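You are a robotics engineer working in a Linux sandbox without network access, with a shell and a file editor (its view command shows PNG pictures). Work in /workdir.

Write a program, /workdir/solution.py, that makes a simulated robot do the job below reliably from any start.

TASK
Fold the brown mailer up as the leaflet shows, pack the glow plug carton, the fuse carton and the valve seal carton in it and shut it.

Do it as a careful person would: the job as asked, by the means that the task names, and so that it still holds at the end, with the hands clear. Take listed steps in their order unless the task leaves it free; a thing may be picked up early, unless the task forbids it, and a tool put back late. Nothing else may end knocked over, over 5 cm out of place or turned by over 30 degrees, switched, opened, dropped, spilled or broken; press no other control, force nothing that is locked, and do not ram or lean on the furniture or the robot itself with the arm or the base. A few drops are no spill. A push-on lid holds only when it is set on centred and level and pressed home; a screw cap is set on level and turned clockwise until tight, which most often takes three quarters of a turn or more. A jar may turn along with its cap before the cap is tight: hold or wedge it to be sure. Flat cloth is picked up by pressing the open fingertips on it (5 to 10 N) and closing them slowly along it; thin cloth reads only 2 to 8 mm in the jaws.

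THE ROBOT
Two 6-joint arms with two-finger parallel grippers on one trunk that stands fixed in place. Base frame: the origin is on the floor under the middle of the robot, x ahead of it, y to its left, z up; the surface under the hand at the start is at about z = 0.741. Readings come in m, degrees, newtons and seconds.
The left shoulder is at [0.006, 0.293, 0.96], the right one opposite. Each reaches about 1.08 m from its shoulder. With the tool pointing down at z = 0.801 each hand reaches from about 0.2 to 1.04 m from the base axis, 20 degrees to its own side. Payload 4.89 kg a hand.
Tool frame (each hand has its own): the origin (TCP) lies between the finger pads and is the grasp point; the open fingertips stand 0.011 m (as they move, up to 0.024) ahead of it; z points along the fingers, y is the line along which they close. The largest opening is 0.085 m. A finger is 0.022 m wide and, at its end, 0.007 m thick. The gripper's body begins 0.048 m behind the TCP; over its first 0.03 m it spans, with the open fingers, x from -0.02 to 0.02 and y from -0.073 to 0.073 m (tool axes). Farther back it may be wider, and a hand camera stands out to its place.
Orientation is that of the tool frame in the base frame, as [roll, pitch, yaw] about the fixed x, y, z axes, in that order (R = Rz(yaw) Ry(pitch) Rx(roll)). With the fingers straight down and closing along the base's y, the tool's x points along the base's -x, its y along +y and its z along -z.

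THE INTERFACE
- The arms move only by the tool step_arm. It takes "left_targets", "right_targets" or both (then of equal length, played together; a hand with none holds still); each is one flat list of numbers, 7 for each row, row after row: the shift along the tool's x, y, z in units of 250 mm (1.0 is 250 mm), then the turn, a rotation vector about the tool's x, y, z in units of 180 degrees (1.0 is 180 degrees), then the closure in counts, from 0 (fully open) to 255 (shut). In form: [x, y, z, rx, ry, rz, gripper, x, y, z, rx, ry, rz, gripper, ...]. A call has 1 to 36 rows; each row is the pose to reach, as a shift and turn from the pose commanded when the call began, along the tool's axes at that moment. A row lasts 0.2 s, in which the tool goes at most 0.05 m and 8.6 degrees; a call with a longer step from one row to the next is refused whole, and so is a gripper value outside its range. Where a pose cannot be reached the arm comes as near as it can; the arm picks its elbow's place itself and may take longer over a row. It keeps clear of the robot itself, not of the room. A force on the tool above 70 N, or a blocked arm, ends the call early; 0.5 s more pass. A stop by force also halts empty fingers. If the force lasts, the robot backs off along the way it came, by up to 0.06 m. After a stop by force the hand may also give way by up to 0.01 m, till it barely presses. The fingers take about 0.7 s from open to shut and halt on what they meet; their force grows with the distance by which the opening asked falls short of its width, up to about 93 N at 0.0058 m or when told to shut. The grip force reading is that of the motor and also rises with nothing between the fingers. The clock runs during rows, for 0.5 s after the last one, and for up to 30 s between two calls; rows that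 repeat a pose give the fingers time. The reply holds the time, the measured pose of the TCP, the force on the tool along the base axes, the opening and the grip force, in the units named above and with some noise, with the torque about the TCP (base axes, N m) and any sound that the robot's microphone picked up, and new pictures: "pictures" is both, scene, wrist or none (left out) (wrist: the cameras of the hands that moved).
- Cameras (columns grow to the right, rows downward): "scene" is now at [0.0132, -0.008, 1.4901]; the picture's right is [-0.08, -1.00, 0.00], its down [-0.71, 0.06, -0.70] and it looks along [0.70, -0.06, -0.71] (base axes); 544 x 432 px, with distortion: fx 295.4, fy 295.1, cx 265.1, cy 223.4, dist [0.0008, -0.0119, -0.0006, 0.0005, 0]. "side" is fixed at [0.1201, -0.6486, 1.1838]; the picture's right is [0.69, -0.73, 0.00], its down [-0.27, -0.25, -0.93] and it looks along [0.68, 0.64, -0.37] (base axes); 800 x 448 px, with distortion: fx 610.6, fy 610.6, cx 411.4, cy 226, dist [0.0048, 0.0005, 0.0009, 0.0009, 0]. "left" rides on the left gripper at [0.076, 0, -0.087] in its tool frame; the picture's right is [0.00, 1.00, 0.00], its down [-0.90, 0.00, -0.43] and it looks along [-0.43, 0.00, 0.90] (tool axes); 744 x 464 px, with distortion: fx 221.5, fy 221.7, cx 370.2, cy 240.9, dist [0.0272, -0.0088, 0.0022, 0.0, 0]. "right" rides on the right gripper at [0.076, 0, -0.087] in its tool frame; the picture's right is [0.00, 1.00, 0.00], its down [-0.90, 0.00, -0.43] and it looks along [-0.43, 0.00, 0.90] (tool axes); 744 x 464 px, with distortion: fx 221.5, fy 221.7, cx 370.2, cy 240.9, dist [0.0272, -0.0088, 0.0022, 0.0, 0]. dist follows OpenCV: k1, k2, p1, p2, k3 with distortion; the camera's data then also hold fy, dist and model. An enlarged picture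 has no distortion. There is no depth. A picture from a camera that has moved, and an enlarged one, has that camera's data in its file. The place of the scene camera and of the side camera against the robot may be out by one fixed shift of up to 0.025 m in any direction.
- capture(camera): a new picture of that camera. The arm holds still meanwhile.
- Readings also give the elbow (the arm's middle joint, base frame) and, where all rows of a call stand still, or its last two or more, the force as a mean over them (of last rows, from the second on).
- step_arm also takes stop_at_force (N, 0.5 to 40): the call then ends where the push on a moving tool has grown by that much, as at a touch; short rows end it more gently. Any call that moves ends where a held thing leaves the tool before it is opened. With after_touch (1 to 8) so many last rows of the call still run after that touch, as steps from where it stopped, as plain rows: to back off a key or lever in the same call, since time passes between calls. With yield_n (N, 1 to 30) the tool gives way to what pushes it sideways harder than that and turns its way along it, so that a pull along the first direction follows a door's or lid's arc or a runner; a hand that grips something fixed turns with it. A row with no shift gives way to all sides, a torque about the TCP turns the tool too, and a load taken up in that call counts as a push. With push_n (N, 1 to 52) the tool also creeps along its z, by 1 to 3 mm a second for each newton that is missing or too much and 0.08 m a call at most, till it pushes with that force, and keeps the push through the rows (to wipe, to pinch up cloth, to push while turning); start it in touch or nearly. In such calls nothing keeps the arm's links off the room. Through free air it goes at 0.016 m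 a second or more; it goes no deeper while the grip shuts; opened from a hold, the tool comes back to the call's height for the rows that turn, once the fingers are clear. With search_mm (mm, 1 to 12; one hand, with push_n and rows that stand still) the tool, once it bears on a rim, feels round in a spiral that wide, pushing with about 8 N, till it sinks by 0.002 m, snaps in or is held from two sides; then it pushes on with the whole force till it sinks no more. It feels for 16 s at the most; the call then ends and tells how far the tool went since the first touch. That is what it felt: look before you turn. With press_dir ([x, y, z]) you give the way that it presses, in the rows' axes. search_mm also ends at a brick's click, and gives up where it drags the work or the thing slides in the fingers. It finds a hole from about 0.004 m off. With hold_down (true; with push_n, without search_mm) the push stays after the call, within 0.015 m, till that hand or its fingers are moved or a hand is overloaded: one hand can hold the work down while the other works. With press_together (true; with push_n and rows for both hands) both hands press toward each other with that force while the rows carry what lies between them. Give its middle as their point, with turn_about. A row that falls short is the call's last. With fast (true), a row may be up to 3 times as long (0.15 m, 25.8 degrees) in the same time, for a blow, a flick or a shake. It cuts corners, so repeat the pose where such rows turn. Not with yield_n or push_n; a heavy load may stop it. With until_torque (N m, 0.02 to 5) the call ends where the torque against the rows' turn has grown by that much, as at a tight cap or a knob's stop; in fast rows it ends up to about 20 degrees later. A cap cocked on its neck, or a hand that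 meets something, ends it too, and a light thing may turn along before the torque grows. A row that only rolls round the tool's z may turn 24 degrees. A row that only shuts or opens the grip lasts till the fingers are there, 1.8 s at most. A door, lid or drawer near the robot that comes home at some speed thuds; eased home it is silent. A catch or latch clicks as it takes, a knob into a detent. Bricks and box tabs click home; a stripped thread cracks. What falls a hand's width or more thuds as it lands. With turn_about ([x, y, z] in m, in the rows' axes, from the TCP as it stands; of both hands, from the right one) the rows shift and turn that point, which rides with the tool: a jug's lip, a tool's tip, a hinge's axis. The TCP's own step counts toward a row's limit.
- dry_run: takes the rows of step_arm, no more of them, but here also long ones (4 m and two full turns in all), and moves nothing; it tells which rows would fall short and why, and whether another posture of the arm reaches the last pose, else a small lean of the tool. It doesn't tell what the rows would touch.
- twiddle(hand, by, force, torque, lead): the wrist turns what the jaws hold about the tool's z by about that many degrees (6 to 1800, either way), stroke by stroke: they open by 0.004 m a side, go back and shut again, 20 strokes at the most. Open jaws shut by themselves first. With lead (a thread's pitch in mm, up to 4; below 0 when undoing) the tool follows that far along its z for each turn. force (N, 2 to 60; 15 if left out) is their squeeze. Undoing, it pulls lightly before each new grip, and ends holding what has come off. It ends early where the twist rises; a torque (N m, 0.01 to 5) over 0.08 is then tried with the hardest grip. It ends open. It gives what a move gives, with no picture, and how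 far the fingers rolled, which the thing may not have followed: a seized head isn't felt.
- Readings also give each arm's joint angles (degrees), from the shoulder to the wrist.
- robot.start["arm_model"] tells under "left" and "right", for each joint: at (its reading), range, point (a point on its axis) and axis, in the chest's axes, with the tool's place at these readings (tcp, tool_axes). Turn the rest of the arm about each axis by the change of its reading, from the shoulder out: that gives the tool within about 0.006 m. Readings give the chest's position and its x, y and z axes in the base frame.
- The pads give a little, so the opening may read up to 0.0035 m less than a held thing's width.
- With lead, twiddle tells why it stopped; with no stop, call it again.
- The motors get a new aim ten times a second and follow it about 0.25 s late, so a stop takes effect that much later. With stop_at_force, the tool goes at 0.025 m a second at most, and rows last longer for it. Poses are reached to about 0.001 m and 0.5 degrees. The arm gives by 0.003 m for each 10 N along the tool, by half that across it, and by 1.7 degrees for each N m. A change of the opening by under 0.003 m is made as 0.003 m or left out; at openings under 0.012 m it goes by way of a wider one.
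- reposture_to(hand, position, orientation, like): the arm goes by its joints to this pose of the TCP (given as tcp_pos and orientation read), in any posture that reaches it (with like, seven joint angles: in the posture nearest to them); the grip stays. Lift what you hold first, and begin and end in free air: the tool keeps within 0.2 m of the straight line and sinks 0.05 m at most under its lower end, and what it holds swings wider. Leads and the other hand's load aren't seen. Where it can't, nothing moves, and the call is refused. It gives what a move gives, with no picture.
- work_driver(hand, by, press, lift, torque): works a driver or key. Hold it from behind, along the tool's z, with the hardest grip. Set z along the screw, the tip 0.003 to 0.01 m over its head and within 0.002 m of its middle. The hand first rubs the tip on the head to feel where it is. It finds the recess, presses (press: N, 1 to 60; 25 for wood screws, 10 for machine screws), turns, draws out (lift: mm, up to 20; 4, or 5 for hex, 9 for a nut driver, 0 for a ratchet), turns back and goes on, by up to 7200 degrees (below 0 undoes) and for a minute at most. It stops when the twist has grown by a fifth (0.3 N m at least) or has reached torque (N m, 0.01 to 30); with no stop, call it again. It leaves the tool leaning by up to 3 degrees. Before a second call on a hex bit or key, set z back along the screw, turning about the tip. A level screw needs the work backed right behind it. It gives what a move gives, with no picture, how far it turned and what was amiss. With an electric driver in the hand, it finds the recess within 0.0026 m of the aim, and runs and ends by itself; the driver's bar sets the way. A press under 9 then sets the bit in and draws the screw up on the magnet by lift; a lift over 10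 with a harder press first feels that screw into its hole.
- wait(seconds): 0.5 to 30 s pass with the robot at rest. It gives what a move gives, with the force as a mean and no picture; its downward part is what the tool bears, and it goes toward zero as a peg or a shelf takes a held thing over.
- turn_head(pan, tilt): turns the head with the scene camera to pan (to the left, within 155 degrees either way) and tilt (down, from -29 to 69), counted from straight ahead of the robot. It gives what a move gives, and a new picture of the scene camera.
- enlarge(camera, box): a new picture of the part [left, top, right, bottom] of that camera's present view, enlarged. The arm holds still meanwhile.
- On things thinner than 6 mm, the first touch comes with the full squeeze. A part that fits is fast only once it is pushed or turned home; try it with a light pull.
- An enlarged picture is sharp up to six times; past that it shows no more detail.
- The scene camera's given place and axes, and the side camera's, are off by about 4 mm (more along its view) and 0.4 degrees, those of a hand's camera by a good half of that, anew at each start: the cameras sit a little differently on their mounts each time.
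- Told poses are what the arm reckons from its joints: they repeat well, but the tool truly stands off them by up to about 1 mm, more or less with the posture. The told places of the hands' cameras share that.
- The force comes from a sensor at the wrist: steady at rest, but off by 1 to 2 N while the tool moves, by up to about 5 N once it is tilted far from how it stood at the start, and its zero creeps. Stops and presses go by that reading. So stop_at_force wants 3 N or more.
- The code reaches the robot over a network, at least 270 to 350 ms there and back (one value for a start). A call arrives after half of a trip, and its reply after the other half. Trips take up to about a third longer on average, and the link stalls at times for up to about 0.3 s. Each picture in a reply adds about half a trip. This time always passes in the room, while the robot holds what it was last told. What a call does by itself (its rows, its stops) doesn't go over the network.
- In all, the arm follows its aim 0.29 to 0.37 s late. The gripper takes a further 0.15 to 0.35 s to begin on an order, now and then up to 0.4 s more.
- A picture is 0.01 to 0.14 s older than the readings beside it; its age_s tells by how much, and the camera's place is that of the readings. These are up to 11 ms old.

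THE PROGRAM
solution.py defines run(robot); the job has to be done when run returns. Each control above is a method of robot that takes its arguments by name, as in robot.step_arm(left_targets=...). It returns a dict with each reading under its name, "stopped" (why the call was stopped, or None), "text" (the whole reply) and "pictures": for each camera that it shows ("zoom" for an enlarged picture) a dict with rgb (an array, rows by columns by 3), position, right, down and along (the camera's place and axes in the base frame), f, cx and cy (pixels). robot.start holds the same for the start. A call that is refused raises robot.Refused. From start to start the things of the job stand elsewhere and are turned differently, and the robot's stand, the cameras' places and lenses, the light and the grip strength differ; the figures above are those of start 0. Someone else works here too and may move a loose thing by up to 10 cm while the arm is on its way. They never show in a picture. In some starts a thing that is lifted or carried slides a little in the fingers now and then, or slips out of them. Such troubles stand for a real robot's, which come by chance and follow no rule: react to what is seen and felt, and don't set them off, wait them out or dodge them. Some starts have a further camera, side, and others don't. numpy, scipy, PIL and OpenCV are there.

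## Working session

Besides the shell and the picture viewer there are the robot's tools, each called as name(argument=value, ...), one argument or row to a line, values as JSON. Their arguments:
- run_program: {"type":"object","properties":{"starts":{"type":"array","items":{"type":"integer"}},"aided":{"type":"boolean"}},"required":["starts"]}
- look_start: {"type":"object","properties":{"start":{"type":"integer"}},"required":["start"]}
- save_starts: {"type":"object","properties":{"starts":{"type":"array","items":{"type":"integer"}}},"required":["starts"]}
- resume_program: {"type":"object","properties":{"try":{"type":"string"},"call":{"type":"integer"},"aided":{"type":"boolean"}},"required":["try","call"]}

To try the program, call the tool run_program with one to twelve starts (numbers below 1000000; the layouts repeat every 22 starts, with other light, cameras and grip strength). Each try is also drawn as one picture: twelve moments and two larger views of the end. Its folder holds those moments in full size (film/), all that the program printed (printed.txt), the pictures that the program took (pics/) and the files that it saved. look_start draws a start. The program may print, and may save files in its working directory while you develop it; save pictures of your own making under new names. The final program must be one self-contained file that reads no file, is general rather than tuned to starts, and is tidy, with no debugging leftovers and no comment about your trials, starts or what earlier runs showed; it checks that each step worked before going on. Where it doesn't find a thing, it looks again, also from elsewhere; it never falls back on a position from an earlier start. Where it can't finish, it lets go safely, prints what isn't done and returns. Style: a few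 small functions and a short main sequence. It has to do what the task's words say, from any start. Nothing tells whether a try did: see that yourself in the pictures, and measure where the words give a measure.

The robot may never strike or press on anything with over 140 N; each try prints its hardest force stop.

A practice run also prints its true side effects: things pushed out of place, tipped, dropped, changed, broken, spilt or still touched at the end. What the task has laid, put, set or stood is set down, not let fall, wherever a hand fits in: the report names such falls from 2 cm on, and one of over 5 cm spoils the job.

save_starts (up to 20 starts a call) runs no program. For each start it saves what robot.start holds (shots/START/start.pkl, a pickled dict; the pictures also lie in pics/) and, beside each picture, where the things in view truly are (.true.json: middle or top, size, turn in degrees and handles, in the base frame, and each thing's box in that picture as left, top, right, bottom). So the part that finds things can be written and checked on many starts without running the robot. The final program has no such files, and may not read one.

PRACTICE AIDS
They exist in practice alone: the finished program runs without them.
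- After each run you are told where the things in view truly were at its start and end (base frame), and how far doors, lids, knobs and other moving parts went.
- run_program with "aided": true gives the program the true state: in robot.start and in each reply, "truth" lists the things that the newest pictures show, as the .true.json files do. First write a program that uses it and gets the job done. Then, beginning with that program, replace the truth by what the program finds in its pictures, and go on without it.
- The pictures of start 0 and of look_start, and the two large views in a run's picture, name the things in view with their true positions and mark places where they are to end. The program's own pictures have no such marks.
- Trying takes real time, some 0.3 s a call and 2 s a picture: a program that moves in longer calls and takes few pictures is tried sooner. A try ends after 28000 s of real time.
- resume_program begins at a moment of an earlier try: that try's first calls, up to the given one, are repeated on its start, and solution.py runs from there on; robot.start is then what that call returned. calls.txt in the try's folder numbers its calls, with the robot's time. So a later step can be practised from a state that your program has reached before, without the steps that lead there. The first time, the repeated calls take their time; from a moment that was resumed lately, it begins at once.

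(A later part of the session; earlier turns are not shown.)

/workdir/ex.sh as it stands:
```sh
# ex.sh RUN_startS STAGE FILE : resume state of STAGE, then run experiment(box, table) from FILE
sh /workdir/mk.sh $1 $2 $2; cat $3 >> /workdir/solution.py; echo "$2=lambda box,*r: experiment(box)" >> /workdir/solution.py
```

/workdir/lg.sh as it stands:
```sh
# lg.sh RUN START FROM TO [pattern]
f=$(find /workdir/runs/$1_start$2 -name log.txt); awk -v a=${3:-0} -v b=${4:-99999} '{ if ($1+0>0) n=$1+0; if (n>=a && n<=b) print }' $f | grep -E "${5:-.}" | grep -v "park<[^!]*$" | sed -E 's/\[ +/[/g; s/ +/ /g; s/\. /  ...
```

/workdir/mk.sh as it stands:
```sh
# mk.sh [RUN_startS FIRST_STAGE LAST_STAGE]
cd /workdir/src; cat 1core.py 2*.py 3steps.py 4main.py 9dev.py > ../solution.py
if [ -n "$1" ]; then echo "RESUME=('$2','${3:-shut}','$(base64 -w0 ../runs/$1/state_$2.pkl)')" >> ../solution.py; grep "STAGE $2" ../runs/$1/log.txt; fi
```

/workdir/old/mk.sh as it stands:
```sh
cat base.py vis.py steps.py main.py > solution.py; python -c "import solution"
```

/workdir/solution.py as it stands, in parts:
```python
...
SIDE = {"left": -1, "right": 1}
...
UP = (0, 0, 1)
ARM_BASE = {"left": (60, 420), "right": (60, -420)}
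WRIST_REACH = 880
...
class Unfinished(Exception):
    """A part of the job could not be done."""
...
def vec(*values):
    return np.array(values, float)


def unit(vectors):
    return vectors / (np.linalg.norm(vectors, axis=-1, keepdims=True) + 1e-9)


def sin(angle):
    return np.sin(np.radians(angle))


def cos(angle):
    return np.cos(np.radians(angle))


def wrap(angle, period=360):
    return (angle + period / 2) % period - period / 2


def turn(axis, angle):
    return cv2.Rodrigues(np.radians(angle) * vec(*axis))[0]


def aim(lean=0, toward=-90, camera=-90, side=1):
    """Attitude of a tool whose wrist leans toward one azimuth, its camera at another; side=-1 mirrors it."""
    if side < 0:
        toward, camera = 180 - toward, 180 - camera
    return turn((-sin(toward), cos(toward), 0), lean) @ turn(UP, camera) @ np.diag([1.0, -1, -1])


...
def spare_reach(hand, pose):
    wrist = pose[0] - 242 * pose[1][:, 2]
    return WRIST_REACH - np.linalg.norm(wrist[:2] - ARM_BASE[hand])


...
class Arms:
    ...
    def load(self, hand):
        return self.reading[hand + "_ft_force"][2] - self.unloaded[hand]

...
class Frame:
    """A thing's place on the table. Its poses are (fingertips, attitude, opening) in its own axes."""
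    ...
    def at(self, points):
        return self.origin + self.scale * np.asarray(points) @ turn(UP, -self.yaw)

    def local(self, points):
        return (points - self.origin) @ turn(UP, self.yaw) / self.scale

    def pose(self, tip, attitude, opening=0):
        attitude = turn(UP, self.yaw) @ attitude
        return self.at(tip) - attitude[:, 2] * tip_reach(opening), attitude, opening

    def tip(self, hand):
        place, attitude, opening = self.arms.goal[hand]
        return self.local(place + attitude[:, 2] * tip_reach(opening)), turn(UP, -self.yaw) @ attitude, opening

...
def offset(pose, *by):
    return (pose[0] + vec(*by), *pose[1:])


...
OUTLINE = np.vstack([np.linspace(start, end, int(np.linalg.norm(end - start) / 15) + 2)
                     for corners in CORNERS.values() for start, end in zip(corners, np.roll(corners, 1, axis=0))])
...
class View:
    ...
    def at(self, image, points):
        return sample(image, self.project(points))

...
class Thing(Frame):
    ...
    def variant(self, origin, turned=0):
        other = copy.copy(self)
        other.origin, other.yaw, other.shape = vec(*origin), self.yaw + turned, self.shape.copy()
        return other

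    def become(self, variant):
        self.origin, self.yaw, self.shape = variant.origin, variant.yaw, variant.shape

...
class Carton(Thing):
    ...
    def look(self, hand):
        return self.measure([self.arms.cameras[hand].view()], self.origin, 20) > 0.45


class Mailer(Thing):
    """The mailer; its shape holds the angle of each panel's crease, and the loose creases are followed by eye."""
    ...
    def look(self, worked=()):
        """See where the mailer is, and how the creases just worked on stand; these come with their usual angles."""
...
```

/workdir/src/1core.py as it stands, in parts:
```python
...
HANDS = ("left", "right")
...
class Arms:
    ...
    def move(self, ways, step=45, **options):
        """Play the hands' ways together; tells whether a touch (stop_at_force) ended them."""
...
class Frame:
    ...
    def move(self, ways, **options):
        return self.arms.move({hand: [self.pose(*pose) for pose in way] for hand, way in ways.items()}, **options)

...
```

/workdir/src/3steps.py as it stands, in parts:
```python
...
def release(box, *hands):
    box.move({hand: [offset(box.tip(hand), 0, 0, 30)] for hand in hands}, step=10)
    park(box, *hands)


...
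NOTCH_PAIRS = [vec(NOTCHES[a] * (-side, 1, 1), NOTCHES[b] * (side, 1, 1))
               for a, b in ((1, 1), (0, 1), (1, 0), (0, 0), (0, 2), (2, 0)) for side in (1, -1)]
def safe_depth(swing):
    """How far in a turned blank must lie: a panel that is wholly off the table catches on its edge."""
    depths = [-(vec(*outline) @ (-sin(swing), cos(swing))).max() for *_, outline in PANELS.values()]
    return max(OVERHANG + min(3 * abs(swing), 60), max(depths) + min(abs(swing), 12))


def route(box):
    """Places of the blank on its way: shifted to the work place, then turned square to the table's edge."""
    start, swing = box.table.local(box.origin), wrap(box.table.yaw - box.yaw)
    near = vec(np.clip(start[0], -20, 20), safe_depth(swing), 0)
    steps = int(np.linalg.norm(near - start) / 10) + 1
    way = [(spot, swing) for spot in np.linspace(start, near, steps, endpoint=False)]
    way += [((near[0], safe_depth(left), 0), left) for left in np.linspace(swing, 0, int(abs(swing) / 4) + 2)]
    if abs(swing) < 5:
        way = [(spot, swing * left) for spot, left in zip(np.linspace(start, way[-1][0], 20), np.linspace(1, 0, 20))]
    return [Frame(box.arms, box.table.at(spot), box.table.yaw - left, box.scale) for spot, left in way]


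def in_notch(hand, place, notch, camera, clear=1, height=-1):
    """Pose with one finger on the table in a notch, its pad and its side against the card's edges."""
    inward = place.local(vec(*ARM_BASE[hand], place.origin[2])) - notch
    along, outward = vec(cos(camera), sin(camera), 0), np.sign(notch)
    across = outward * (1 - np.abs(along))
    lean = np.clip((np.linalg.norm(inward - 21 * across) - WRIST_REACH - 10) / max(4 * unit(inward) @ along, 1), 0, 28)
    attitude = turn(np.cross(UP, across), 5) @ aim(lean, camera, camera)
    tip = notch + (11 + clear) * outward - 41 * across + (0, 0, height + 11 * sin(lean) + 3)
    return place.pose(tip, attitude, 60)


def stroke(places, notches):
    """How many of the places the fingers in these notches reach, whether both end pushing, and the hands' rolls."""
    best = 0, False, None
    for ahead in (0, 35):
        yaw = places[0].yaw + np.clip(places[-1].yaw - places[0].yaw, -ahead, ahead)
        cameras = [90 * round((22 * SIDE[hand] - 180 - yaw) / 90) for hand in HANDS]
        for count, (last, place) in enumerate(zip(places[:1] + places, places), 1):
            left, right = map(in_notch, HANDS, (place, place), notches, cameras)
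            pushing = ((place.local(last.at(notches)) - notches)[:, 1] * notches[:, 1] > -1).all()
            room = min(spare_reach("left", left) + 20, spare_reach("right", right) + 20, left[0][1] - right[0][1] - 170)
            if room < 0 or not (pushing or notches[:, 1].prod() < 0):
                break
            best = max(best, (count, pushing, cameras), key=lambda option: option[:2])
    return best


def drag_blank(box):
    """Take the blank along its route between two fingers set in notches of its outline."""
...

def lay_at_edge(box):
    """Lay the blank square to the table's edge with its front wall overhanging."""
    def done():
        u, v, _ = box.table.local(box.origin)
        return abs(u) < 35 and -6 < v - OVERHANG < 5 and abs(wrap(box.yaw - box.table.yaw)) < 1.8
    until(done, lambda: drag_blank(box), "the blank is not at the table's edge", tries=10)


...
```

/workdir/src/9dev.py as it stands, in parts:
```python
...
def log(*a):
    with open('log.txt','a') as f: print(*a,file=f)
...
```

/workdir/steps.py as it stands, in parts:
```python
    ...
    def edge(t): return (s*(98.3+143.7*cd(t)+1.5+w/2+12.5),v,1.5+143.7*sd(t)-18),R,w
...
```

resume_program(
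  try="061_start148",
  call=64,
  aided=true,
)

```text
start 148: the program ran to its end; ended at 142 s after 15 calls; force stops 0; side effects: none; picture: runs/062_start148/film.png
truly, at the start (base frame, m): brown mailer middle [0.81, -0.209, 0.738], turned 135.0 degrees; glow plug carton middle [0.834, 0.135, 0.746], turned -128.0 degrees; brown mailer inside top [0.807, -0.212, 0.739], turned 135.0 degrees; fuse carton middle [0.796, -0.557, 0.745], turned -92.0 degrees; valve seal carton middle [1.021, -0.54, 0.745], turned 58.0 degrees; brown mailer right inner wall middle [0.663, -0.062, 0.738], turned to 0.0 degrees (shut 90.0, open 0.0); brown mailer right wall top middle [0.689, -0.088, 0.738], turned to -0.0 degrees (shut 90.0, open 0.0); brown mailer tuck flap middle [0.622, -0.397, 0.738], turned to -0.0 degrees (shut 90.0, open 0.0); brown mailer right outer wall middle [0.716, -0.115, 0.738], turned to -0.0 degrees (shut 90.0, open 0.0); brown mailer right front ear middle [0.789, -0.06, 0.738], turned to -0.0 degrees (shut 90.0, open 0.0); brown mailer right back ear middle [0.662, -0.187, 0.738], turned to 0.0 degrees (shut 90.0, open 0.0); brown mailer lid middle [0.683, -0.336, 0.738], turned to -0.0 degrees (shut 90.0, open 0.0); brown mailer left lid wing middle [0.763, -0.416, 0.738], turned to 0.0 degrees (shut 90.0, open 0.0); brown mailer right lid wing middle [0.603, -0.257, 0.738], turned to 0.0 degrees (shut 90.0, open 0.0)
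truly, at the end (base frame, m): brown mailer middle [0.803, -0.093, 0.738], turned 154.0 degrees; glow plug carton middle [0.842, 0.258, 0.746], turned 173.0 degrees; brown mailer inside top [0.801, -0.097, 0.739], turned 154.0 degrees; fuse carton middle [0.796, -0.557, 0.745], turned -92.0 degrees; valve seal carton middle [1.021, -0.54, 0.745], turned 58.0 degrees; brown mailer tuck flap middle [0.684, -0.332, 0.738], turned to 0.0 degrees (shut 90.0, open 0.0); brown mailer lid middle [0.722, -0.255, 0.738], turned to -0.0 degrees (shut 90.0, open 0.0); brown mailer left lid wing middle [0.823, -0.305, 0.738], turned to 0.3 degrees (shut 90.0, open 0.0); brown mailer right front ear middle [0.735, 0.04, 0.738], turned to 0.0 degrees (shut 90.0, open 0.0); brown mailer right lid wing middle [0.622, -0.205, 0.738], turned to 0.0 degrees (shut 90.0, open 0.0); brown mailer back wall middle [0.762, -0.175, 0.738], turned to -0.0 degrees (shut 90.0, open 0.0); brown mailer left back ear middle [0.87, -0.227, 0.738], turned to 0.0 degrees (shut 90.0, open 0.0); brown mailer right inner wall middle [0.617, -0.001, 0.738], turned to 0.0 degrees (shut 90.0, open 0.0); brown mailer right wall top middle [0.65, -0.017, 0.738], turned to 0.0 degrees (shut 90.0, open 0.0); brown mailer right outer wall middle [0.684, -0.034, 0.738], turned to -0.0 degrees (shut 90.0, open 0.0); brown mailer front wall middle [0.843, -0.012, 0.738], turned to 0.0 degrees (shut 90.0, open 0.0)
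truly, parts that move: brown mailer right inner wall turns from 90 (shut) to 0 (open) degrees: 0 at the start, 0 to 0 on the way, 0 at the end; brown mailer right wall top turns from 90 (shut) to 0 (open) degrees: -0 at the start, -0 to -0 on the way, 0 at the end; brown mailer tuck flap turns from 90 (shut) to 0 (open) degrees: -0 at the start, -0 to -0 on the way, 0 at the end; brown mailer right outer wall turns from 90 (shut) to 0 (open) degrees: -0 at the start, -0 to 0.1 on the way, -0 at the end; brown mailer right front ear turns from 90 (shut) to 0 (open) degrees: -0 at the start, -0 to -0 on the way, 0 at the end; brown mailer right back ear turns from 90 (shut) to 0 (open) degrees: 0 at the start, 0 to 0 on the way, 0 at the end; brown mailer lid turns from 90 (shut) to 0 (open) degrees: -0 at the start, -0 to -0 on the way, -0 at the end; brown mailer left lid wing turns from 90 (shut) to 0 (open) degrees: 0 at the start, 0 to 0.3 on the way, 0.3 at the end
the mailer is not to be seen where it was
None 79 [0. 0. 0.] fw=0 bw=0 l=0 tf=0 lfe=0 lbe=0 low=0 lwt=0 liw=0 llw=0 rfe=0 rbe=0 row=0 rwt=0 riw=0 rlw=0
```

```bash
cd /workdir && cat runs/062_start148/log.txt | cut -c1-330 | head -8
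```

```text
65 118s visit<drag_blank | l [165.9 -33.8  23. ] F[-1  0  0] w60.0 g0 | r [-64.  243.2  23.3] F[0 0 0] w59.5 g0
66 120s visit<drag_blank | l [161.  -30.2   3.3] F[1 0 5] w60.0 g2 | r [-59.8 238.7   2.9] F[0 1 2] w60.0 g1
67 130s visit<drag_blank | l [247.3 -50.7   3.2] F[2 1 2] w60.0 g1 | r [-42.5 133.    2.6] F[-3  1  0] w60.0 g1 !! STOP stopped in row 21 (left hand): the force on the tool changed by ASKED; the commanded pose now lies on the row's line, as far along as the tool got
68 131s drag_blank<experiment | l [ 123.6 -114.3    3.4] F[-1  2  3] w60.0 g0 | r [101.4 232.    2.9] F[0 0 0] w59.5 g0
69 133s release<drag_blank | l [ 124.6 -115.9   31.3] F[ 0  1 -1] w60.0 g0 | r [101.6 232.2  32.6] F[ 0  0 -1] w59.5 g0
70 137s park<release | l [  33.9 -281.1  215.7] F[1 0 0] w60.0 g0 | r [125.  251.6 219.4] F[-1  1 -1] w59.5 g0
73    LOOK drag_blank<experiment q0.17 moved [ 89.7 -43.1] 2.9 err [ 77.3 -50.2  38.5]
76    LOOK drag_blank<experiment q0.18 moved [-17.3   0.3] -3.8 err [ 63.2 -45.8  34.7]
```

```bash
cd /workdir && for r in $(ls runs | awk -F_ '!s[$1]++' | tail -24); do echo "$r $(grep -h 'def in_notch' runs/$r/solution.py) $(grep -h 'for place in places\[:count\]' runs/$r/solution.py | sed 's/.*count\]\]//')"; done; grep -h "visit<drag" runs/05[3-9]*/log.txt runs/06*/log.txt | python3 -c "
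import sys,re,numpy as np
Z=[]
for l in sys.stdin:
    for m in re.finditer(r'\| [lr] \[([^\]]*)\] F\[([^\]]*)\]',l):
        p=list(map(float,m[1].split()));F=list(map(float,m[2].split()))
        if p[2]<12: Z.append((p[2],F[2],np.hypot(*F[:2])))
Z=np.array(Z); print(len(Z))
for a in np.arange(0,8,0.5):
    k=(Z[:,0]>=a)&(Z[:,0]<a+.5)
    if k.any(): print(a,k.sum(),Z[k,1].mean().round(1),Z[k,1].max(),Z[k,2].max().round())
"
```

```text
039_start14  
040_start14  
041_start14  
042_start17  
043_start14  
044_start14 def in_notch(hand, place, notch, camera, clear=1, height=0.7): , step=20, stop_at_force=10)
045_start21 def in_notch(hand, place, notch, camera, clear=1, height=0.7): , step=20, stop_at_force=10)
046_start21 def in_notch(hand, place, notch, camera, clear=1, height=0.7): , step=20, stop_at_force=10)
047_start21 def in_notch(hand, place, notch, camera, clear=1, height=0.7): , step=20, stop_at_force=10)
048_start21 def in_notch(hand, place, notch, camera, clear=1, height=0.7): , step=20, stop_at_force=10)
049_start21 def in_notch(hand, place, notch, camera, clear=1, height=0.7): , step=20, stop_at_force=10)
050_start21 def in_notch(hand, place, notch, camera, clear=1, height=0.7): , step=20, stop_at_force=10)
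051_start21 def in_notch(hand, place, notch, camera, clear=1, height=0.7): , step=20, stop_at_force=10)
052_start21 def in_notch(hand, place, notch, camera, clear=1, height=0.7): , step=20, stop_at_force=10)
053_start21 def in_notch(hand, place, notch, camera, clear=1, height=0.7): , step=20, stop_at_force=10)
054_start14 def in_notch(hand, place, notch, camera, clear=1, height=0.7): , step=20, stop_at_force=10)
055_start14 def in_notch(hand, place, notch, camera, clear=1, height=-1): , step=20, stop_at_force=18)
056_start20 def in_notch(hand, place, notch, camera, clear=1, height=-1): , step=20, stop_at_force=18)
057_start20 def in_notch(hand, place, notch, camera, clear=1, height=-1): , step=20, stop_at_force=18)
058_start20 def in_notch(hand, place, notch, camera, clear=1, height=-1): , step=20, stop_at_force=18)
059_start110 def in_notch(hand, place, notch, camera, clear=1, height=-1): , step=20, stop_at_force=18)
060_start133 def in_notch(hand, place, notch, camera, clear=1, height=-1): , step=20, stop_at_force=18)
061_start135 def in_notch(hand, place, notch, camera, clear=1, height=-1): , step=20, stop_at_force=18)
062_start148 def in_notch(hand, place, notch, camera, clear=1, height=-1): , step=20, stop_at_force=18)
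120
0.5 4 1.2 3.0 20.0
1.0 3 0.7 3.0 16.0
1.5 5 1.8 4.0 12.0
2.0 10 2.0 4.0 17.0
2.5 34 1.9 5.0 4.0
3.0 51 2.1 5.0 4.0
3.5 11 2.1 5.0 3.0
4.0 1 3.0 3.0 1.0
5.5 1 0.0 0.0 1.0
```

```bash
cd /workdir && for r in 054_start14 055_start14; do echo $r; grep -E "drag" runs/$r/log.txt | grep -E "visit|LOOK" | sed -E 's/\[ +/[/g; s/ +/ /g' | cut -c1-170 | head -24;  done; grep -c "drag_blank.*LOOK\|LOOK drag" runs/059*/log.txt runs/06[01]*/log.txt | tr '\n' ' '
```

```text
054_start14
055_start14
runs/059_start110/log.txt:0 runs/059_start111/log.txt:0 runs/059_start112/log.txt:0 runs/059_start113/log.txt:0 runs/059_start114/log.txt:0 runs/059_start116/log.txt:0 runs/059_start117/log.txt:0 runs/059_start118/log.txt:0 runs/059_start119/log.txt:0 runs/059_start120/log.txt:0 runs/059_start121/log.txt:0 runs/059_start122/log.txt:0 runs/060_start133/log.txt:3 runs/060_start134/log.txt:3 runs/061_start135/log.txt:2 runs/061_start136/log.txt:1 runs/061_start138/log.txt:1 runs/061_start139/log.txt:2 runs/061_start146/log.txt:7 runs/061_start148/log.txt:16 
```

```bash
cd /workdir && grep -l "visit<drag" runs/04[4-9]*/log.txt runs/05*/log.txt | tr '\n' ' '; for r in 060_start133 060_start134 061_start135 061_start139; do echo $r; grep -E "drag" runs/$r/log.txt | grep -E "visit|LOOK" | grep -v " 2[0-9]\.[0-9 ]\] F" | sed -E 's/\[ +/[/g; s/ +/ /g; s/ w[0-9.]+ g[0-9]+//g' | cut -c1-150 | head -24;  done
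```

```text
runs/044_start14/log.txt runs/044_start16/log.txt runs/044_start20/log.txt runs/044_start21/log.txt 060_start133
31 51s visit<drag_blank | l [-162.1 -30.5 2.2] F[0 1 0] | r [121.3 70.8 4.2] F[1 0 3]
32 58s visit<drag_blank | l [-190.3 10.8 3.1] F[0 0 1] | r [98.7 -69.2 2.9] F[2 2 5]
38 LOOK drag_blank<lay_at_edge q0.70 moved [-1.3 4.4] -0.8 err [0.4 -0.1 -0. ]
58 118s visit<drag_blank | l [-120.4 -69.6 1.9] F[0 0 1] | r [120.2 71.9 3.6] F[1 0 3]
59 120s visit<drag_blank | l [-119.5 -60.6 2.2] F[0 -1 1] | r [122.7 85.8 3.4] F[1 -2 2]
65 LOOK drag_blank<lay_at_edge q0.70 moved [0.7 9.6] 5.3 err [-0.4 0.2 -0. ]
67 134s visit<drag_blank | l [-120.5 -69.8 1.7] F[0 0 0] | r [120.5 70.2 3.8] F[0 0 0]
68 136s visit<drag_blank | l [-125.6 -71.4 0.6] F[4 -9 -1] | r [125.2 49.4 3.8] F[0 0 0]
74 LOOK drag_blank<lay_at_edge q0.69 moved [1. -1.5] 0.6 err [0.6 0. -0. ]
060_start134
31 50s visit<drag_blank | l [-161.3 30.4 3.3] F[-2 1 4] | r [120.3 -71.5 3.2] F[2 -2 3]
32 60s visit<drag_blank | l [-175.5 38.4 3.7] F[-1 2 5] | r [-18.3 -216.4 3.1] F[2 1 1]
38 LOOK drag_blank<lay_at_edge q0.71 moved [-0.3 8.2] 1.8 err [0.3 -0.6 -0.2]
40 74s visit<drag_blank | l [-120.4 71.4 3.6] F[0 1 2] | r [120. 70.9 3.2] F[0 1 0]
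41 79s visit<drag_blank | l [-118.4 67.2 3.8] F[0 2 4] | r [122.1 59. 3.4] F[0 1 0]
47 LOOK drag_blank<lay_at_edge q0.70 moved [-0.8 1.5] -0.1 err [0.3 -0.2 -0.2]
67 139s visit<drag_blank | l [-120.1 -71.6 2.2] F[0 0 0] | r [120.8 71.5 3. ] F[2 3 4]
68 142s visit<drag_blank | l [-125.3 -58.4 1. ] F[5 -8 -1] | r [128.5 58.9 2.5] F[1 4 4]
74 LOOK drag_blank<lay_at_edge q0.71 moved [2. -4.] 0.2 err [0.6 -0.9 -0.1]
061_start135
31 48s visit<drag_blank | l [-121.4 -70.8 3.1] F[-3 -2 4] | r [160.6 29. 3.2] F[3 2 4]
32 57s visit<drag_blank | l [14.3 -212.4 3.1] F[-3 1 3] | r [173.1 39.1 3.1] F[1 3 3]
38 LOOK drag_blank<lay_at_edge q0.67 moved [-0.3 6.3] -1.7 err [-0.6 -0.6 -0. ]
40 72s visit<drag_blank | l [-120. 71.2 3.2] F[-2 1 1] | r [122. 72.5 2.9] F[1 1 3]
41 76s visit<drag_blank | l [-122.2 60.8 2.9] F[0 2 3] | r [119.2 69. 2.6] F[2 1 3]
47 LOOK drag_blank<lay_at_edge q0.67 moved [1.5 1.9] 0.2 err [-0.5 -0.1 -0.1]
061_start139
66 118s visit<drag_blank | l [-119.8 -70.4 3. ] F[0 -2 4] | r [160.9 29.3 2.9] F[2 0 2]
67 126s visit<drag_blank | l [-22.9 -202.3 3. ] F[-1 -1 0] | r [171.7 22.5 2.8] F[1 2 0]
73 LOOK drag_blank<lay_at_edge q0.67 moved [0.5 7.6] -2.0 err [0.5 0.4 -0.1]
75 140s visit<drag_blank | l [-120.7 71.2 2.9] F[-1 1 3] | r [119.9 70.6 2.7] F[0 2 3]
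76 145s visit<drag_blank | l [-122.5 59.6 3.3] F[0 2 4] | r [117. 66.6 2.9] F[0 0 0]
82 LOOK drag_blank<lay_at_edge q0.67 moved [0.8 2.3] -0.2 err [-0.3 0.3 -0. ]
```

```bash
cd /workdir && for r in 054_start14 055_start14; do echo $r; ls runs/$r; grep -E "visit|LOOK" runs/$r/log.txt | grep -v " 2[0-9]\.[0-9 ]\] F" | sed -E 's/\[ +/[/g; s/ +/ /g; s/ w[0-9.]+ g[0-9]+//g' | cut -c1-150 | head -30;  done
```

```text
054_start14
calls.txt
film
film.png
log.txt
pics
printed.txt
solution.py
43 74s visit<experiment | l [58.9 238.2 3.6] F[1 1 0] | r [-161.4 -29.3 3.7] F[-1 0 0]
44 76s visit<experiment | l [58.9 238.1 3.6] F[1 1 0] | r [-161.3 -29.2 3.9] F[0 0 0]
47 78s visit<experiment | l [48.6 252.6 3.6] F[0 0 0] | r [-170.8 -15.6 5.6] F[1 -2 3]
50 80s visit<experiment | l [38.4 267. 4.3] F[2 -2 1] | r [-181.2 -1.2 5.4] F[1 -3 4]
53 83s visit<experiment | l [28.4 281.6 4.4] F[2 0 1] | r [-191.2 13.2 5.6] F[1 -3 3]
56 85s visit<experiment | l [17.8 296.8 3.4] F[2 0 0] | r [-201.7 27.8 5.6] F[1 -3 4]
59 87s visit<experiment | l [28.5 300.3 3.2] F[0 0 -1] | r [-208.1 46.9 5.7] F[1 -2 4]
62 90s visit<experiment | l [57.7 289.2 3.6] F[0 0 -1] | r [-211.1 72.3 5.9] F[1 -2 5]
65 92s visit<experiment | l [83. 277.8 3.5] F[0 1 0] | r [-212.7 99.5 5.7] F[1 -2 5]
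68 95s visit<experiment | l [105.2 264.3 3.6] F[0 0 0] | r [-212.6 127.7 5.8] F[0 -2 4]
055_start14
calls.txt
film
film.png
log.txt
pics
printed.txt
solution.py
43 75s visit<experiment | l [59.9 238.9 3.2] F[2 3 4] | r [-161.1 -29.7 2.7] F[-1 -1 2]
44 76s visit<experiment | l [59.8 238.8 3.2] F[2 3 4] | r [-161. -29.7 2.7] F[-1 -1 2]
47 78s visit<experiment | l [48.9 251.7 3.4] F[2 -2 3] | r [-171.3 -14.9 2.7] F[0 -2 3]
50 80s visit<experiment | l [38. 267.4 3.1] F[2 -1 3] | r [-181.2 -0.8 2.8] F[1 -2 3]
53 83s visit<experiment | l [28.5 281.4 3.1] F[2 0 2] | r [-191.5 13.9 2.8] F[1 -2 3]
56 85s visit<experiment | l [18.1 296.1 3.2] F[2 -1 2] | r [-201.9 28.4 2.7] F[1 -2 3]
59 87s visit<experiment | l [28.3 300. 2.8] F[0 1 2] | r [-209.4 46.7 2.9] F[-2 -3 3]
62 90s visit<experiment | l [57.9 290.8 2.5] F[0 3 3] | r [-212.1 72. 2.8] F[-2 -3 3]
65 92s visit<experiment | l [83.6 278.3 2.1] F[0 3 3] | r [-213.8 98.5 2.8] F[-2 -3 3]
68 95s visit<experiment | l [105.7 264.6 2.4] F[1 2 2] | r [-213. 127.6 3. ] F[-1 -2 4]
71 97s visit<experiment | l [134.3 232.8 2.8] F[0 2 2] | r [-199.6 141.6 2.9] F[-3 0 4]
74 100s visit<experiment | l [162.7 194.9 2.9] F[1 2 3] | r [-181.2 149.7 2.9] F[-3 0 4]
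77 103s visit<experiment | l [185.1 157.4 2.9] F[2 2 2] | r [-162.1 159. 2.9] F[-3 -2 4]
80 105s visit<experiment | l [197. 125. 3.2] F[1 2 2] | r [-146.4 174.9 2.9] F[-3 -1 3]
83 108s visit<experiment | l [200. 101.2 3.2] F[3 1 3] | r [-134.2 196.5 3. ] F[-3 -1 3]
86 110s visit<experiment | l [194.8 78.5 4.9] F[1 1 2] | r [-121.8 219.4 2.1] F[-2 1 0]
```

```bash
cd /workdir && sh mk.sh && cat > tmp/simdrag.py <<'E'
import sys,pickle; sys.path.insert(0,'/workdir')
from solution import *
L=pickle.load(open('/workdir/tmp/lay.pkl','rb'))
for s,l in L.items():
    o,yaw,x0,k=l['o'],l['yaw'],l['x0'],l['k']; box=Frame(None,o,yaw); y=np.clip(o[1],-50,50); table=Frame(None,(x0+k*y,y,o[2]),-90-np.degrees(np.arctan(k)))
    P=table.local(box.at(OUTLINE))
    print(s,o[:2].round(),round(yaw),'edge',round(x0),round(table.yaw),'floor v',round(table.local(o)[1]),'mid',table.local(box.at((0,86,0)))[:2].round(),'vmin',round(P[:,1].min()))
E
python3 tmp/simdrag.py
```

```text
0 [ 791. -131.] -135 edge 579 -93 floor v 219 mid [126. 283.] vmin 19
1 [742.  64.] -54 edge 615 -90 floor v 127 mid [-64. 197.] vmin -56
2 [785. -14.] -53 edge 613 -93 floor v 172 mid [-62. 239.] vmin -22
3 [756. -29.] -133 edge 592 -95 floor v 166 mid [ 40. 233.] vmin -25
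4 [765.  31.] -93 edge 568 -91 floor v 196 mid [ -0. 282.] vmin 68
5 [739. -81.] -77 edge 600 -91 floor v 140 mid [  9. 224.] vmin -9
6 [735.  75.] -86 edge 588 -88 floor v 149 mid [-23. 235.] vmin 21
7 [756.  78.] -116 edge 603 -87 floor v 157 mid [ 22. 232.] vmin -11
8 [771.  41.] -57 edge 645 -89 floor v 127 mid [-44. 200.] vmin -46
9 [763.  30.] -69 edge 596 -86 floor v 169 mid [-15. 251.] vmin 14
10 [727.  68.] -63 edge 611 -86 floor v 121 mid [-43. 200.] vmin -41
11 [723.  68.] -90 edge 573 -90 floor v 150 mid [-18. 236.] vmin 25
12 [ 759. -114.] -104 edge 569 -94 floor v 197 mid [ 66. 282.] vmin 54
13 [729.  82.] -78 edge 604 -89 floor v 127 mid [-46. 211.] vmin -18
14 [868.  75.] 60 edge 628 -85 floor v 245 mid [-54. 175.] vmin -37
15 [ 763. -167.] -86 edge 608 -93 floor v 164 mid [ 97. 249.] vmin 27
16 [ 810. -209.] 135 edge 657 -97 floor v 176 mid [207. 123.] vmin -69
17 [ 740. -241.] -109 edge 591 -93 floor v 163 mid [205. 246.] vmin 11
18 [732. -18.] -78 edge 579 -93 floor v 154 mid [-30. 237.] vmin 3
19 [ 776. -209.] -97 edge 636 -96 floor v 161 mid [145. 247.] vmin 34
20 [740. -30.] -93 edge 662 -96 floor v 81 mid [-13. 167.] vmin -49
21 [759. -90.] -64 edge 632 -90 floor v 127 mid [  3. 204.] vmin -38
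```

```bash
cd /workdir && cat > tmp/e1.py <<'E'
def experiment(box):
    places = route(box)
    count, _, cameras, notches = max(((*stroke(places, pair), pair) for pair in NOTCH_PAIRS), key=lambda x: x[:2])
    print(count,len(places),cameras,notches.tolist())
    def visit(*stops, **options):
        return box.arms.move({hand: [in_notch(hand, place, notch, camera, *gaps) for place, *gaps in stops]
                              for hand, notch, camera in zip(HANDS, notches, cameras)}, **options)
    visit((box, 6, 140), (box, 6, 20))
    visit((box, 6), (box, 1), step=5)
    visit(*[(place, 1) for place in places[:16]], step=20, stop_at_force=18)
    for p in places[16:26]:
        visit((p,1),step=20,stop_at_force=30)
        log('   fingers v',[round(box.table.local(p.at(n+12*np.sign(n)))[1]) for n in notches], box.arms.reading['left_joint angles'])
        box.arms.robot.capture(camera='left')
E
sh ex.sh 061_start148 raise_walls tmp/e1.py
```

```text
64 ==== STAGE raise_walls
84 ==== STAGE raise_walls
104 ==== STAGE raise_walls
```

resume_program(
  try="061_start148",
  call=64,
  aided=true,
)

```text
start 148: the program ran to its end; ended at 151 s after 23 calls; force stops 0; side effects: post box left dust is still touched; post box right side is still touched; picture: runs/063_start148/film.png
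truly, at the start (base frame, m): brown mailer middle [0.81, -0.209, 0.738], turned 135.0 degrees; glow plug carton middle [0.834, 0.135, 0.746], turned -128.0 degrees; brown mailer inside top [0.807, -0.212, 0.739], turned 135.0 degrees; fuse carton middle [0.796, -0.557, 0.745], turned -92.0 degrees; valve seal carton middle [1.021, -0.54, 0.745], turned 58.0 degrees; brown mailer right inner wall middle [0.663, -0.062, 0.738], turned to 0.0 degrees (shut 90.0, open 0.0); brown mailer right wall top middle [0.689, -0.088, 0.738], turned to -0.0 degrees (shut 90.0, open 0.0); brown mailer tuck flap middle [0.622, -0.397, 0.738], turned to -0.0 degrees (shut 90.0, open 0.0); brown mailer right outer wall middle [0.716, -0.115, 0.738], turned to -0.0 degrees (shut 90.0, open 0.0); brown mailer right front ear middle [0.789, -0.06, 0.738], turned to -0.0 degrees (shut 90.0, open 0.0); brown mailer right back ear middle [0.662, -0.187, 0.738], turned to 0.0 degrees (shut 90.0, open 0.0); brown mailer lid middle [0.683, -0.336, 0.738], turned to -0.0 degrees (shut 90.0, open 0.0); brown mailer left lid wing middle [0.763, -0.416, 0.738], turned to 0.0 degrees (shut 90.0, open 0.0); brown mailer right lid wing middle [0.603, -0.257, 0.738], turned to 0.0 degrees (shut 90.0, open 0.0)
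truly, at the end (base frame, m): brown mailer middle [0.821, -0.09, 0.738], turned -179.0 degrees; glow plug carton middle [0.842, 0.258, 0.746], turned 173.0 degrees; brown mailer inside top [0.821, -0.094, 0.739], turned -179.0 degrees; fuse carton middle [0.796, -0.557, 0.745], turned -92.0 degrees; valve seal carton middle [1.021, -0.54, 0.745], turned 58.0 degrees; brown mailer right wall top middle [0.65, -0.093, 0.738], turned to 0.0 degrees (shut 90.0, open 0.0); brown mailer right outer wall middle [0.688, -0.092, 0.738], turned to -0.0 degrees (shut 90.0, open 0.0); brown mailer right inner wall middle [0.613, -0.093, 0.738], turned to 0.0 degrees (shut 90.0, open 0.0); brown mailer right front ear middle [0.7, -0.002, 0.738], turned to 0.0 degrees (shut 90.0, open 0.0); brown mailer left lid wing middle [0.936, -0.269, 0.738], turned to 0.0 degrees (shut 90.0, open 0.0); brown mailer tuck flap middle [0.825, -0.356, 0.738], turned to 0.0 degrees (shut 90.0, open 0.0); brown mailer lid middle [0.824, -0.271, 0.738], turned to 0.0 degrees (shut 90.0, open 0.0); brown mailer right back ear middle [0.702, -0.182, 0.738], turned to 0.0 degrees (shut 90.0, open 0.0); brown mailer left back ear middle [0.943, -0.178, 0.738], turned to 0.0 degrees (shut 90.0, open 0.0); brown mailer back wall middle [0.823, -0.181, 0.738], turned to -0.0 degrees (shut 90.0, open 0.0); brown mailer front wall middle [0.82, 0.0, 0.738], turned to 0.0 degrees (shut 90.0, open 0.0)
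truly, parts that move: brown mailer right inner wall turns from 90 (shut) to 0 (open) degrees: 0 at the start, 0 to 0 on the way, 0 at the end; brown mailer right wall top turns from 90 (shut) to 0 (open) degrees: -0 at the start, -0 to -0 on the way, 0 at the end; brown mailer tuck flap turns from 90 (shut) to 0 (open) degrees: -0 at the start, -0 to -0 on the way, 0 at the end; brown mailer right outer wall turns from 90 (shut) to 0 (open) degrees: -0 at the start, -0 to -0 on the way, -0 at the end; brown mailer right front ear turns from 90 (shut) to 0 (open) degrees: -0 at the start, -0 to -0 on the way, 0 at the end; brown mailer right back ear turns from 90 (shut) to 0 (open) degrees: 0 at the start, 0 to 0 on the way, 0 at the end; brown mailer lid turns from 90 (shut) to 0 (open) degrees: -0 at the start, -0 to -0 on the way, 0 at the end; brown mailer left lid wing turns from 90 (shut) to 0 (open) degrees: 0 at the start, 0 to 0 on the way, 0 at the end
28 47 [0, 90] [[149.0, -58.5, 0.0], [-88.0, 226.0, 0.0]]
None 87 [0. 0. 0.] fw=0 bw=0 l=0 tf=0 lfe=0 lbe=0 low=0 lwt=0 liw=0 llw=0 rfe=0 rbe=0 row=0 rwt=0 riw=0 rlw=0
```

```bash
cd /workdir && sh lg.sh 063 148 0 999 . 230
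```

```text
65 118s visit<experiment | l [165.4 -34 23.2] F[0 1 0] w60.4 g0 | r [-64.3 243 22.8] F[0 0 0] w59.5 g0
66 120s visit<experiment | l [160.7 -29.9 3.5] F[1 0 3] w60.4 g1 | r [-59.3 238.4 3.1] F[0 1 2] w60.0 g1
67 128s visit<experiment | l [258.4 -85.4 3.3] F[0 -2 3] w60.7 g2 | r [4.2 151.5 2.5] F[1 1 2] w60.0 g0
68 129s visit<experiment | l [262 -70.5 3.4] F[1 -2 4] w60.7 g2 | r [-7.2 147.8 2.9] F[1 2 3] w60.0 g1
 fingers v [36, 128] [20.2, 47.5, 0.0, 81.4, 128.0, 85.2, -13.3]
70 131s visit<experiment | l [258.6 -61.8 3.2] F[2 -1 4] w60.7 g2 | r [-26 137.3 2.9] F[1 2 2] w60.0 g0
 fingers v [31, 150] [20.9, 47.6, 0.0, 81.2, 127.9, 85.1, -8.6]
72 134s visit<experiment | l [251.8 -54.9 3.5] F[1 0 3] w60.7 g2 | r [-45.5 123.3 2.9] F[1 2 2] w59.5 g0
 fingers v [30, 175] [21.6, 48.1, 0.0, 80.4, 128.0, 85.1, -4.0]
74 136s visit<experiment | l [243.9 -48.3 3.5] F[2 -1 4] w60.7 g1 | r [-64.4 110.6 2.9] F[1 2 2] w60.0 g0
 fingers v [29, 200] [22.4, 48.7, 0.0, 79.3, 127.8, 85.2, 0.9]
76 139s visit<experiment | l [236.5 -42 3.3] F[1 0 3] w60.7 g2 | r [-81.9 95.7 3 ] F[1 2 1] w60.0 g0
 fingers v [28, 223] [23.1, 49.3, 0.0, 78.1, 127.6, 85.4, 5.6]
78 141s visit<experiment | l [228.3 -33.9 3.3] F[2 0 4] w60.7 g1 | r [-98.8 80 2.9] F[0 2 2] w60.0 g0
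 fingers v [27, 246] [23.9, 49.9, 0.0, 77.1, 127.6, 85.4, 10.2]
80 144s visit<experiment | l [221 -27.1 3.5] F[3 0 4] w60.7 g2 | r [-113.1 65.1 3 ] F[1 1 2] w60.0 g0
 fingers v [26, 267] [24.6, 50.4, 0.0, 76.0, 127.5, 85.2, 14.7]
82 146s visit<experiment | l [213 -19.4 3.3] F[1 -1 3] w60.7 g2 | r [-126.8 50.2 3.2] F[0 3 2] w60.0 g0
 fingers v [24, 287] [25.5, 51.0, 0.0, 75.0, 127.6, 85.6, 19.6]
84 148s visit<experiment | l [210.3 -7.8 3.4] F[0 -2 4] w60.7 g3 | r [-133.3 39 3.1] F[0 2 2] w60.0 g0
 fingers v [16, 299] [26.4, 51.0, 0.0, 75.1, 128.2, 85.6, 24.3]
86 150s visit<experiment | l [207.1 4.8 3.3] F[-1 -1 3] w60.7 g2 | r [-138.8 27.6 3.1] F[0 2 1] w60.0 g0
 fingers v [7, 310] [27.4, 51.0, 0.0, 75.3, 128.7, 85.7, 29.0]
```

```bash
cd /workdir && for r in $(ls runs | awk -F_ '!s[$1]++' | head -44); do echo "$r $(grep -hE '^def (drag|push_blank|pull|slide)[a-z_]*' runs/$r/solution.py | tr '\n' ' ' | cut -c1-150)"; done | awk 'NF>1' | awk '{k=$0; sub(/^[^ ]* /,"",k); if(k!=p) print; p=k}'; awk '/^def drag_blank/,/^def lay/' runs/036_start14/solution.py | head -40
```

```text
013_start6 def drag(B,h,o,yaw,n=9): 
015_start6 def drag(B,h,o,yaw,n=9): def slide(B,h,dv): 
016_start0 def drag(B,h,o,yaw,n=10): def slide(B,h,dv): 
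036_start0 def slide(box, hand, origin, yaw): def slide_pressed(box, hand, by): def drag_blank(box, table): 
041_start14 def slide(box, hand, origin, yaw): def drag_blank(box, table): 
def drag_blank(box, table):
    tracks = stroke(box, table)
    press(table, 9, {hand: (track[0], aim(25, -65, side=SIDE[hand])) for hand, track in tracks.items()})
    table.move({hand: [offset(table.tip(hand), *tip - track[0]) for tip in track[1:]]
                for hand, track in tracks.items()})
    reached = route(box, table)[len(tracks["left"]) - 1]
    box.origin, box.yaw = reached.origin, reached.yaw
    release(box, *HANDS)
    box.look()


def lay_at_edge(box, table):
```

```bash
cd /workdir && python3 - <<'E'
p='src/3steps.py'; s=open(p).read()
a=s.index("def route(box):"); b=s.index("def lay_at_edge(box):")
s=s[:a]+'''def route(box):
    """Places of the blank on its way: shifted to within both arms' reach, then turned square to the table's edge."""
    table = box.table
    start = vec(*table.local(box.origin)[:2], wrap(table.yaw - box.yaw))
    lanes = np.clip(start[0], -20, 20), table.origin[1] - 70 * np.sign(start[2])
    swings = np.linspace(start[2] - np.clip(start[2], -5, 5), 0, int(abs(start[2]) / 4) + 1)
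    way = [vec(np.interp(abs(swing), (52, 85), lanes), safe_depth(swing), swing) for swing in swings]
    way[:1] = np.linspace(start, way[0], int(np.linalg.norm(way[0] - start) / 10) + 4)
    return [box.variant(table.at((u, v, 0)), start[2] - swing) for u, v, swing in way]


def in_notch(hand, place, notch, camera, clear=1, height=0):
    """Pose with one finger in a notch, against the card's edges; it touches the table except near the table's edge."""
    inward = place.local(vec(*ARM_BASE[hand], place.origin[2])) - notch
    along, outward = vec(cos(camera), sin(camera), 0), np.sign(notch)
    across, finger = outward * (1 - np.abs(along)), notch + (11 + clear) * outward
    lean = np.clip((np.linalg.norm(inward - 21 * across) - WRIST_REACH - 10) / max(4 * unit(inward) @ along, 1), 0, 28)
    height += 11 * sin(lean) + np.interp(place.table.local(place.at(finger))[1], (5, 15), (4, 2))
    return place.pose(finger - 41 * across + (0, 0, height), turn(np.cross(UP, across), 5) @ aim(lean, camera, camera), 60)


def stroke(places, notches):
    """How many of the places the fingers in these notches reach, whether both end pushing, and the hands' rolls."""
    best = 0, False, None
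    for ahead in (0, 35):
        yaw = places[0].yaw + np.clip(places[-1].yaw - places[0].yaw, -ahead, ahead)
        cameras = [90 * round((22 * SIDE[hand] - 180 - yaw) / 90) for hand in HANDS]
        for count, (last, place) in enumerate(zip(places[:1] + places, places), 1):
            left, right = map(in_notch, HANDS, (place, place), notches, cameras)
            pushing = ((place.local(last.at(notches)) - notches)[:, 1] * notches[:, 1] > -1).all()
            room = min(spare_reach("left", left) + 20, spare_reach("right", right) + 20, left[0][1] - right[0][1] - 170)
            if room < 0 or not (pushing or notches[:, 1].prod() < 0):
                break
            best = max(best, (count, pushing, cameras), key=lambda option: option[:2])
    return best


def drag_blank(box):
    """Take the blank along its route between two fingers set in notches of its outline."""
    places = route(box)
    count, _, cameras, notches = max(((*stroke(places, pair), pair) for pair in NOTCH_PAIRS), key=lambda x: x[:2])
    if count < 2:
        raise Unfinished("the blank lies where the hands cannot move it")

    def ways(*stops):
        return {hand: [in_notch(hand, place, notch, camera, *gaps) for place, *gaps in stops]
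                for hand, notch, camera in zip(HANDS, notches, cameras)}

    def distance(place):
        return sum(np.linalg.norm(way[0][0] - box.arms.goal[hand][0]) for hand, way in ways((place,)).items())

    box.arms.move(ways((box, 6, 140), (box, 6, 20)))
    box.arms.move(ways((box, 6), (box, 1)), step=5)
    box.arms.move(ways(*zip(places[:count])), step=20, stop_at_force=30)
    box.become(min(places[:count], key=distance))
    box.move({hand: [offset(box.tip(hand), *3 * np.sign(notch))] for hand, notch in zip(HANDS, notches)})
    release(box, *HANDS)
    box.look()


'''+s[b:]
s=s.replace('''"the blank is not at the table's edge", tries=10)''','''"the blank is not at the table's edge", tries=14)''')
open(p,'w').write(s)
E
sh mk.sh; cat > tmp/simdrag.py <<'E'
import sys,pickle; sys.path.insert(0,'/workdir')
from solution import *
L=pickle.load(open('/workdir/tmp/lay.pkl','rb')); rng=np.random.default_rng(0)
def sim(o,yaw,x0,k,noise=1):
    box=Mailer(None,o); box.yaw=yaw; y=np.clip(o[1],-50,50); table=box.table=Frame(None,(x0+k*y,y,o[2]),-90-np.degrees(np.arctan(k))); out=[]
    for i in range(9):
        u,v,_=table.local(box.origin)
        if abs(u)<35 and -6<v-62<5 and abs(wrap(box.yaw-table.yaw))<1.8: return out
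        places=route(box); n=max(NOTCH_PAIRS,key=lambda p:stroke(places,p)[:2]); c,p,cams=stroke(places,n)
        if c<2: return out+['STUCK',(round(u),round(v),round(wrap(table.yaw-box.yaw)))]
        lean=max(np.degrees(np.arcsin(abs(in_notch(h,b,x,cm)[1][2,0]))) for h,x,cm in zip(HANDS,n,cams) for b in places[:c])
        out.append(''.join('ABD'[[-58.5,58.5,226].index(x[1])] for x in n)+f'{c}/{len(places)}{"p" if p else ""}'+(f'L{lean:.0f}' if lean>1 else '')+f'>{wrap(table.yaw-places[c-1].yaw):.0f}')
        a=noise*(min(1,c/10)*(0.25 if p and n[0,1]==n[1,1] else 1)); box=places[c-1].variant(places[c-1].origin+a*vec(*rng.normal(0,5,2),0),a*rng.normal(0,2.5))
    return out+['MANY']
if len(sys.argv)>1:
  for s,l in L.items(): print(s,*sim(l['o'],l['yaw'],l['x0'],l['k'],0))
for rev in(0,180):
  bad=0;N=[]
  for i in range(40):
    x0=rng.uniform(565,665); yaw=-90+rev+rng.uniform(-47,47); mid=vec(rng.uniform(775,855),rng.uniform(-270,100),740)
    a=(mid-86*vec(-sin(yaw),cos(yaw),0),yaw,x0,rng.uniform(-.1,.12)); r=sim(*a); N.append(len(r))
    if 'STUCK' in r or 'MANY' in r: bad+=1; print(a[0][:2].round(),round(a[1]),round(x0),*r)
  print(rev,'bad',bad,np.mean(N))
E
time python3 tmp/simdrag.py 1
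```

```text
0 AB24/24L2>0
1 AB12/12L6>0
2 BA18/18>0
3 AB17/17>0
4 BB17/17p>0
5 BB12/12p>0
6 BB12/12p>0
7 AB14/14>0
8 BA12/12>0
9 BB14/14p>0
10 AB9/9>0
11 BB12/12p>0
12 AB18/18>0
13 BB10/10p>0
14 DA35/54L26>-74 DA23/23L26>0
15 BB17/17p>0
16 AD42/62L28>77 STUCK (-87, 170, 77)
17 AB24/24>0
18 BB13/13p>0
19 AB19/19>0
20 BB5/5p>0
21 AB12/12>0
0 bad 0 1.55
[ 893. -164.] 85 655 DA36/57pL28>-82 STUCK (19, 175, -85)
[ 851. -241.] 45 659 DA31/54pL28>-91 STUCK (12, 187, -95)
[ 927. -210.] 87 614 STUCK (132, 329, 178)
[ 842. -217.] 50 654 DA31/53pL28>-87 STUCK (23, 180, -85)
[875.   7.] 82 664 DA30/52pL28>-86 STUCK (79, 185, -89)
[887.  -3.] 87 640 STUCK (-21, 247, 178)
[ 875. -167.] 66 658 DA28/52pL28>-94 STUCK (18, 178, -96)
[866. -45.] 77 663 DA26/49pL28>-91 STUCK (22, 188, -88)
[ 896. -151.] 124 665 AD40/61L28>83 STUCK (-110, 178, 83)
[ 931. -140.] 104 662 AD44/66pL28>87 STUCK (-111, 178, 88)
180 bad 10 2.675
real	0m7.346s
user	0m7.471s
sys	0m0.052s
```

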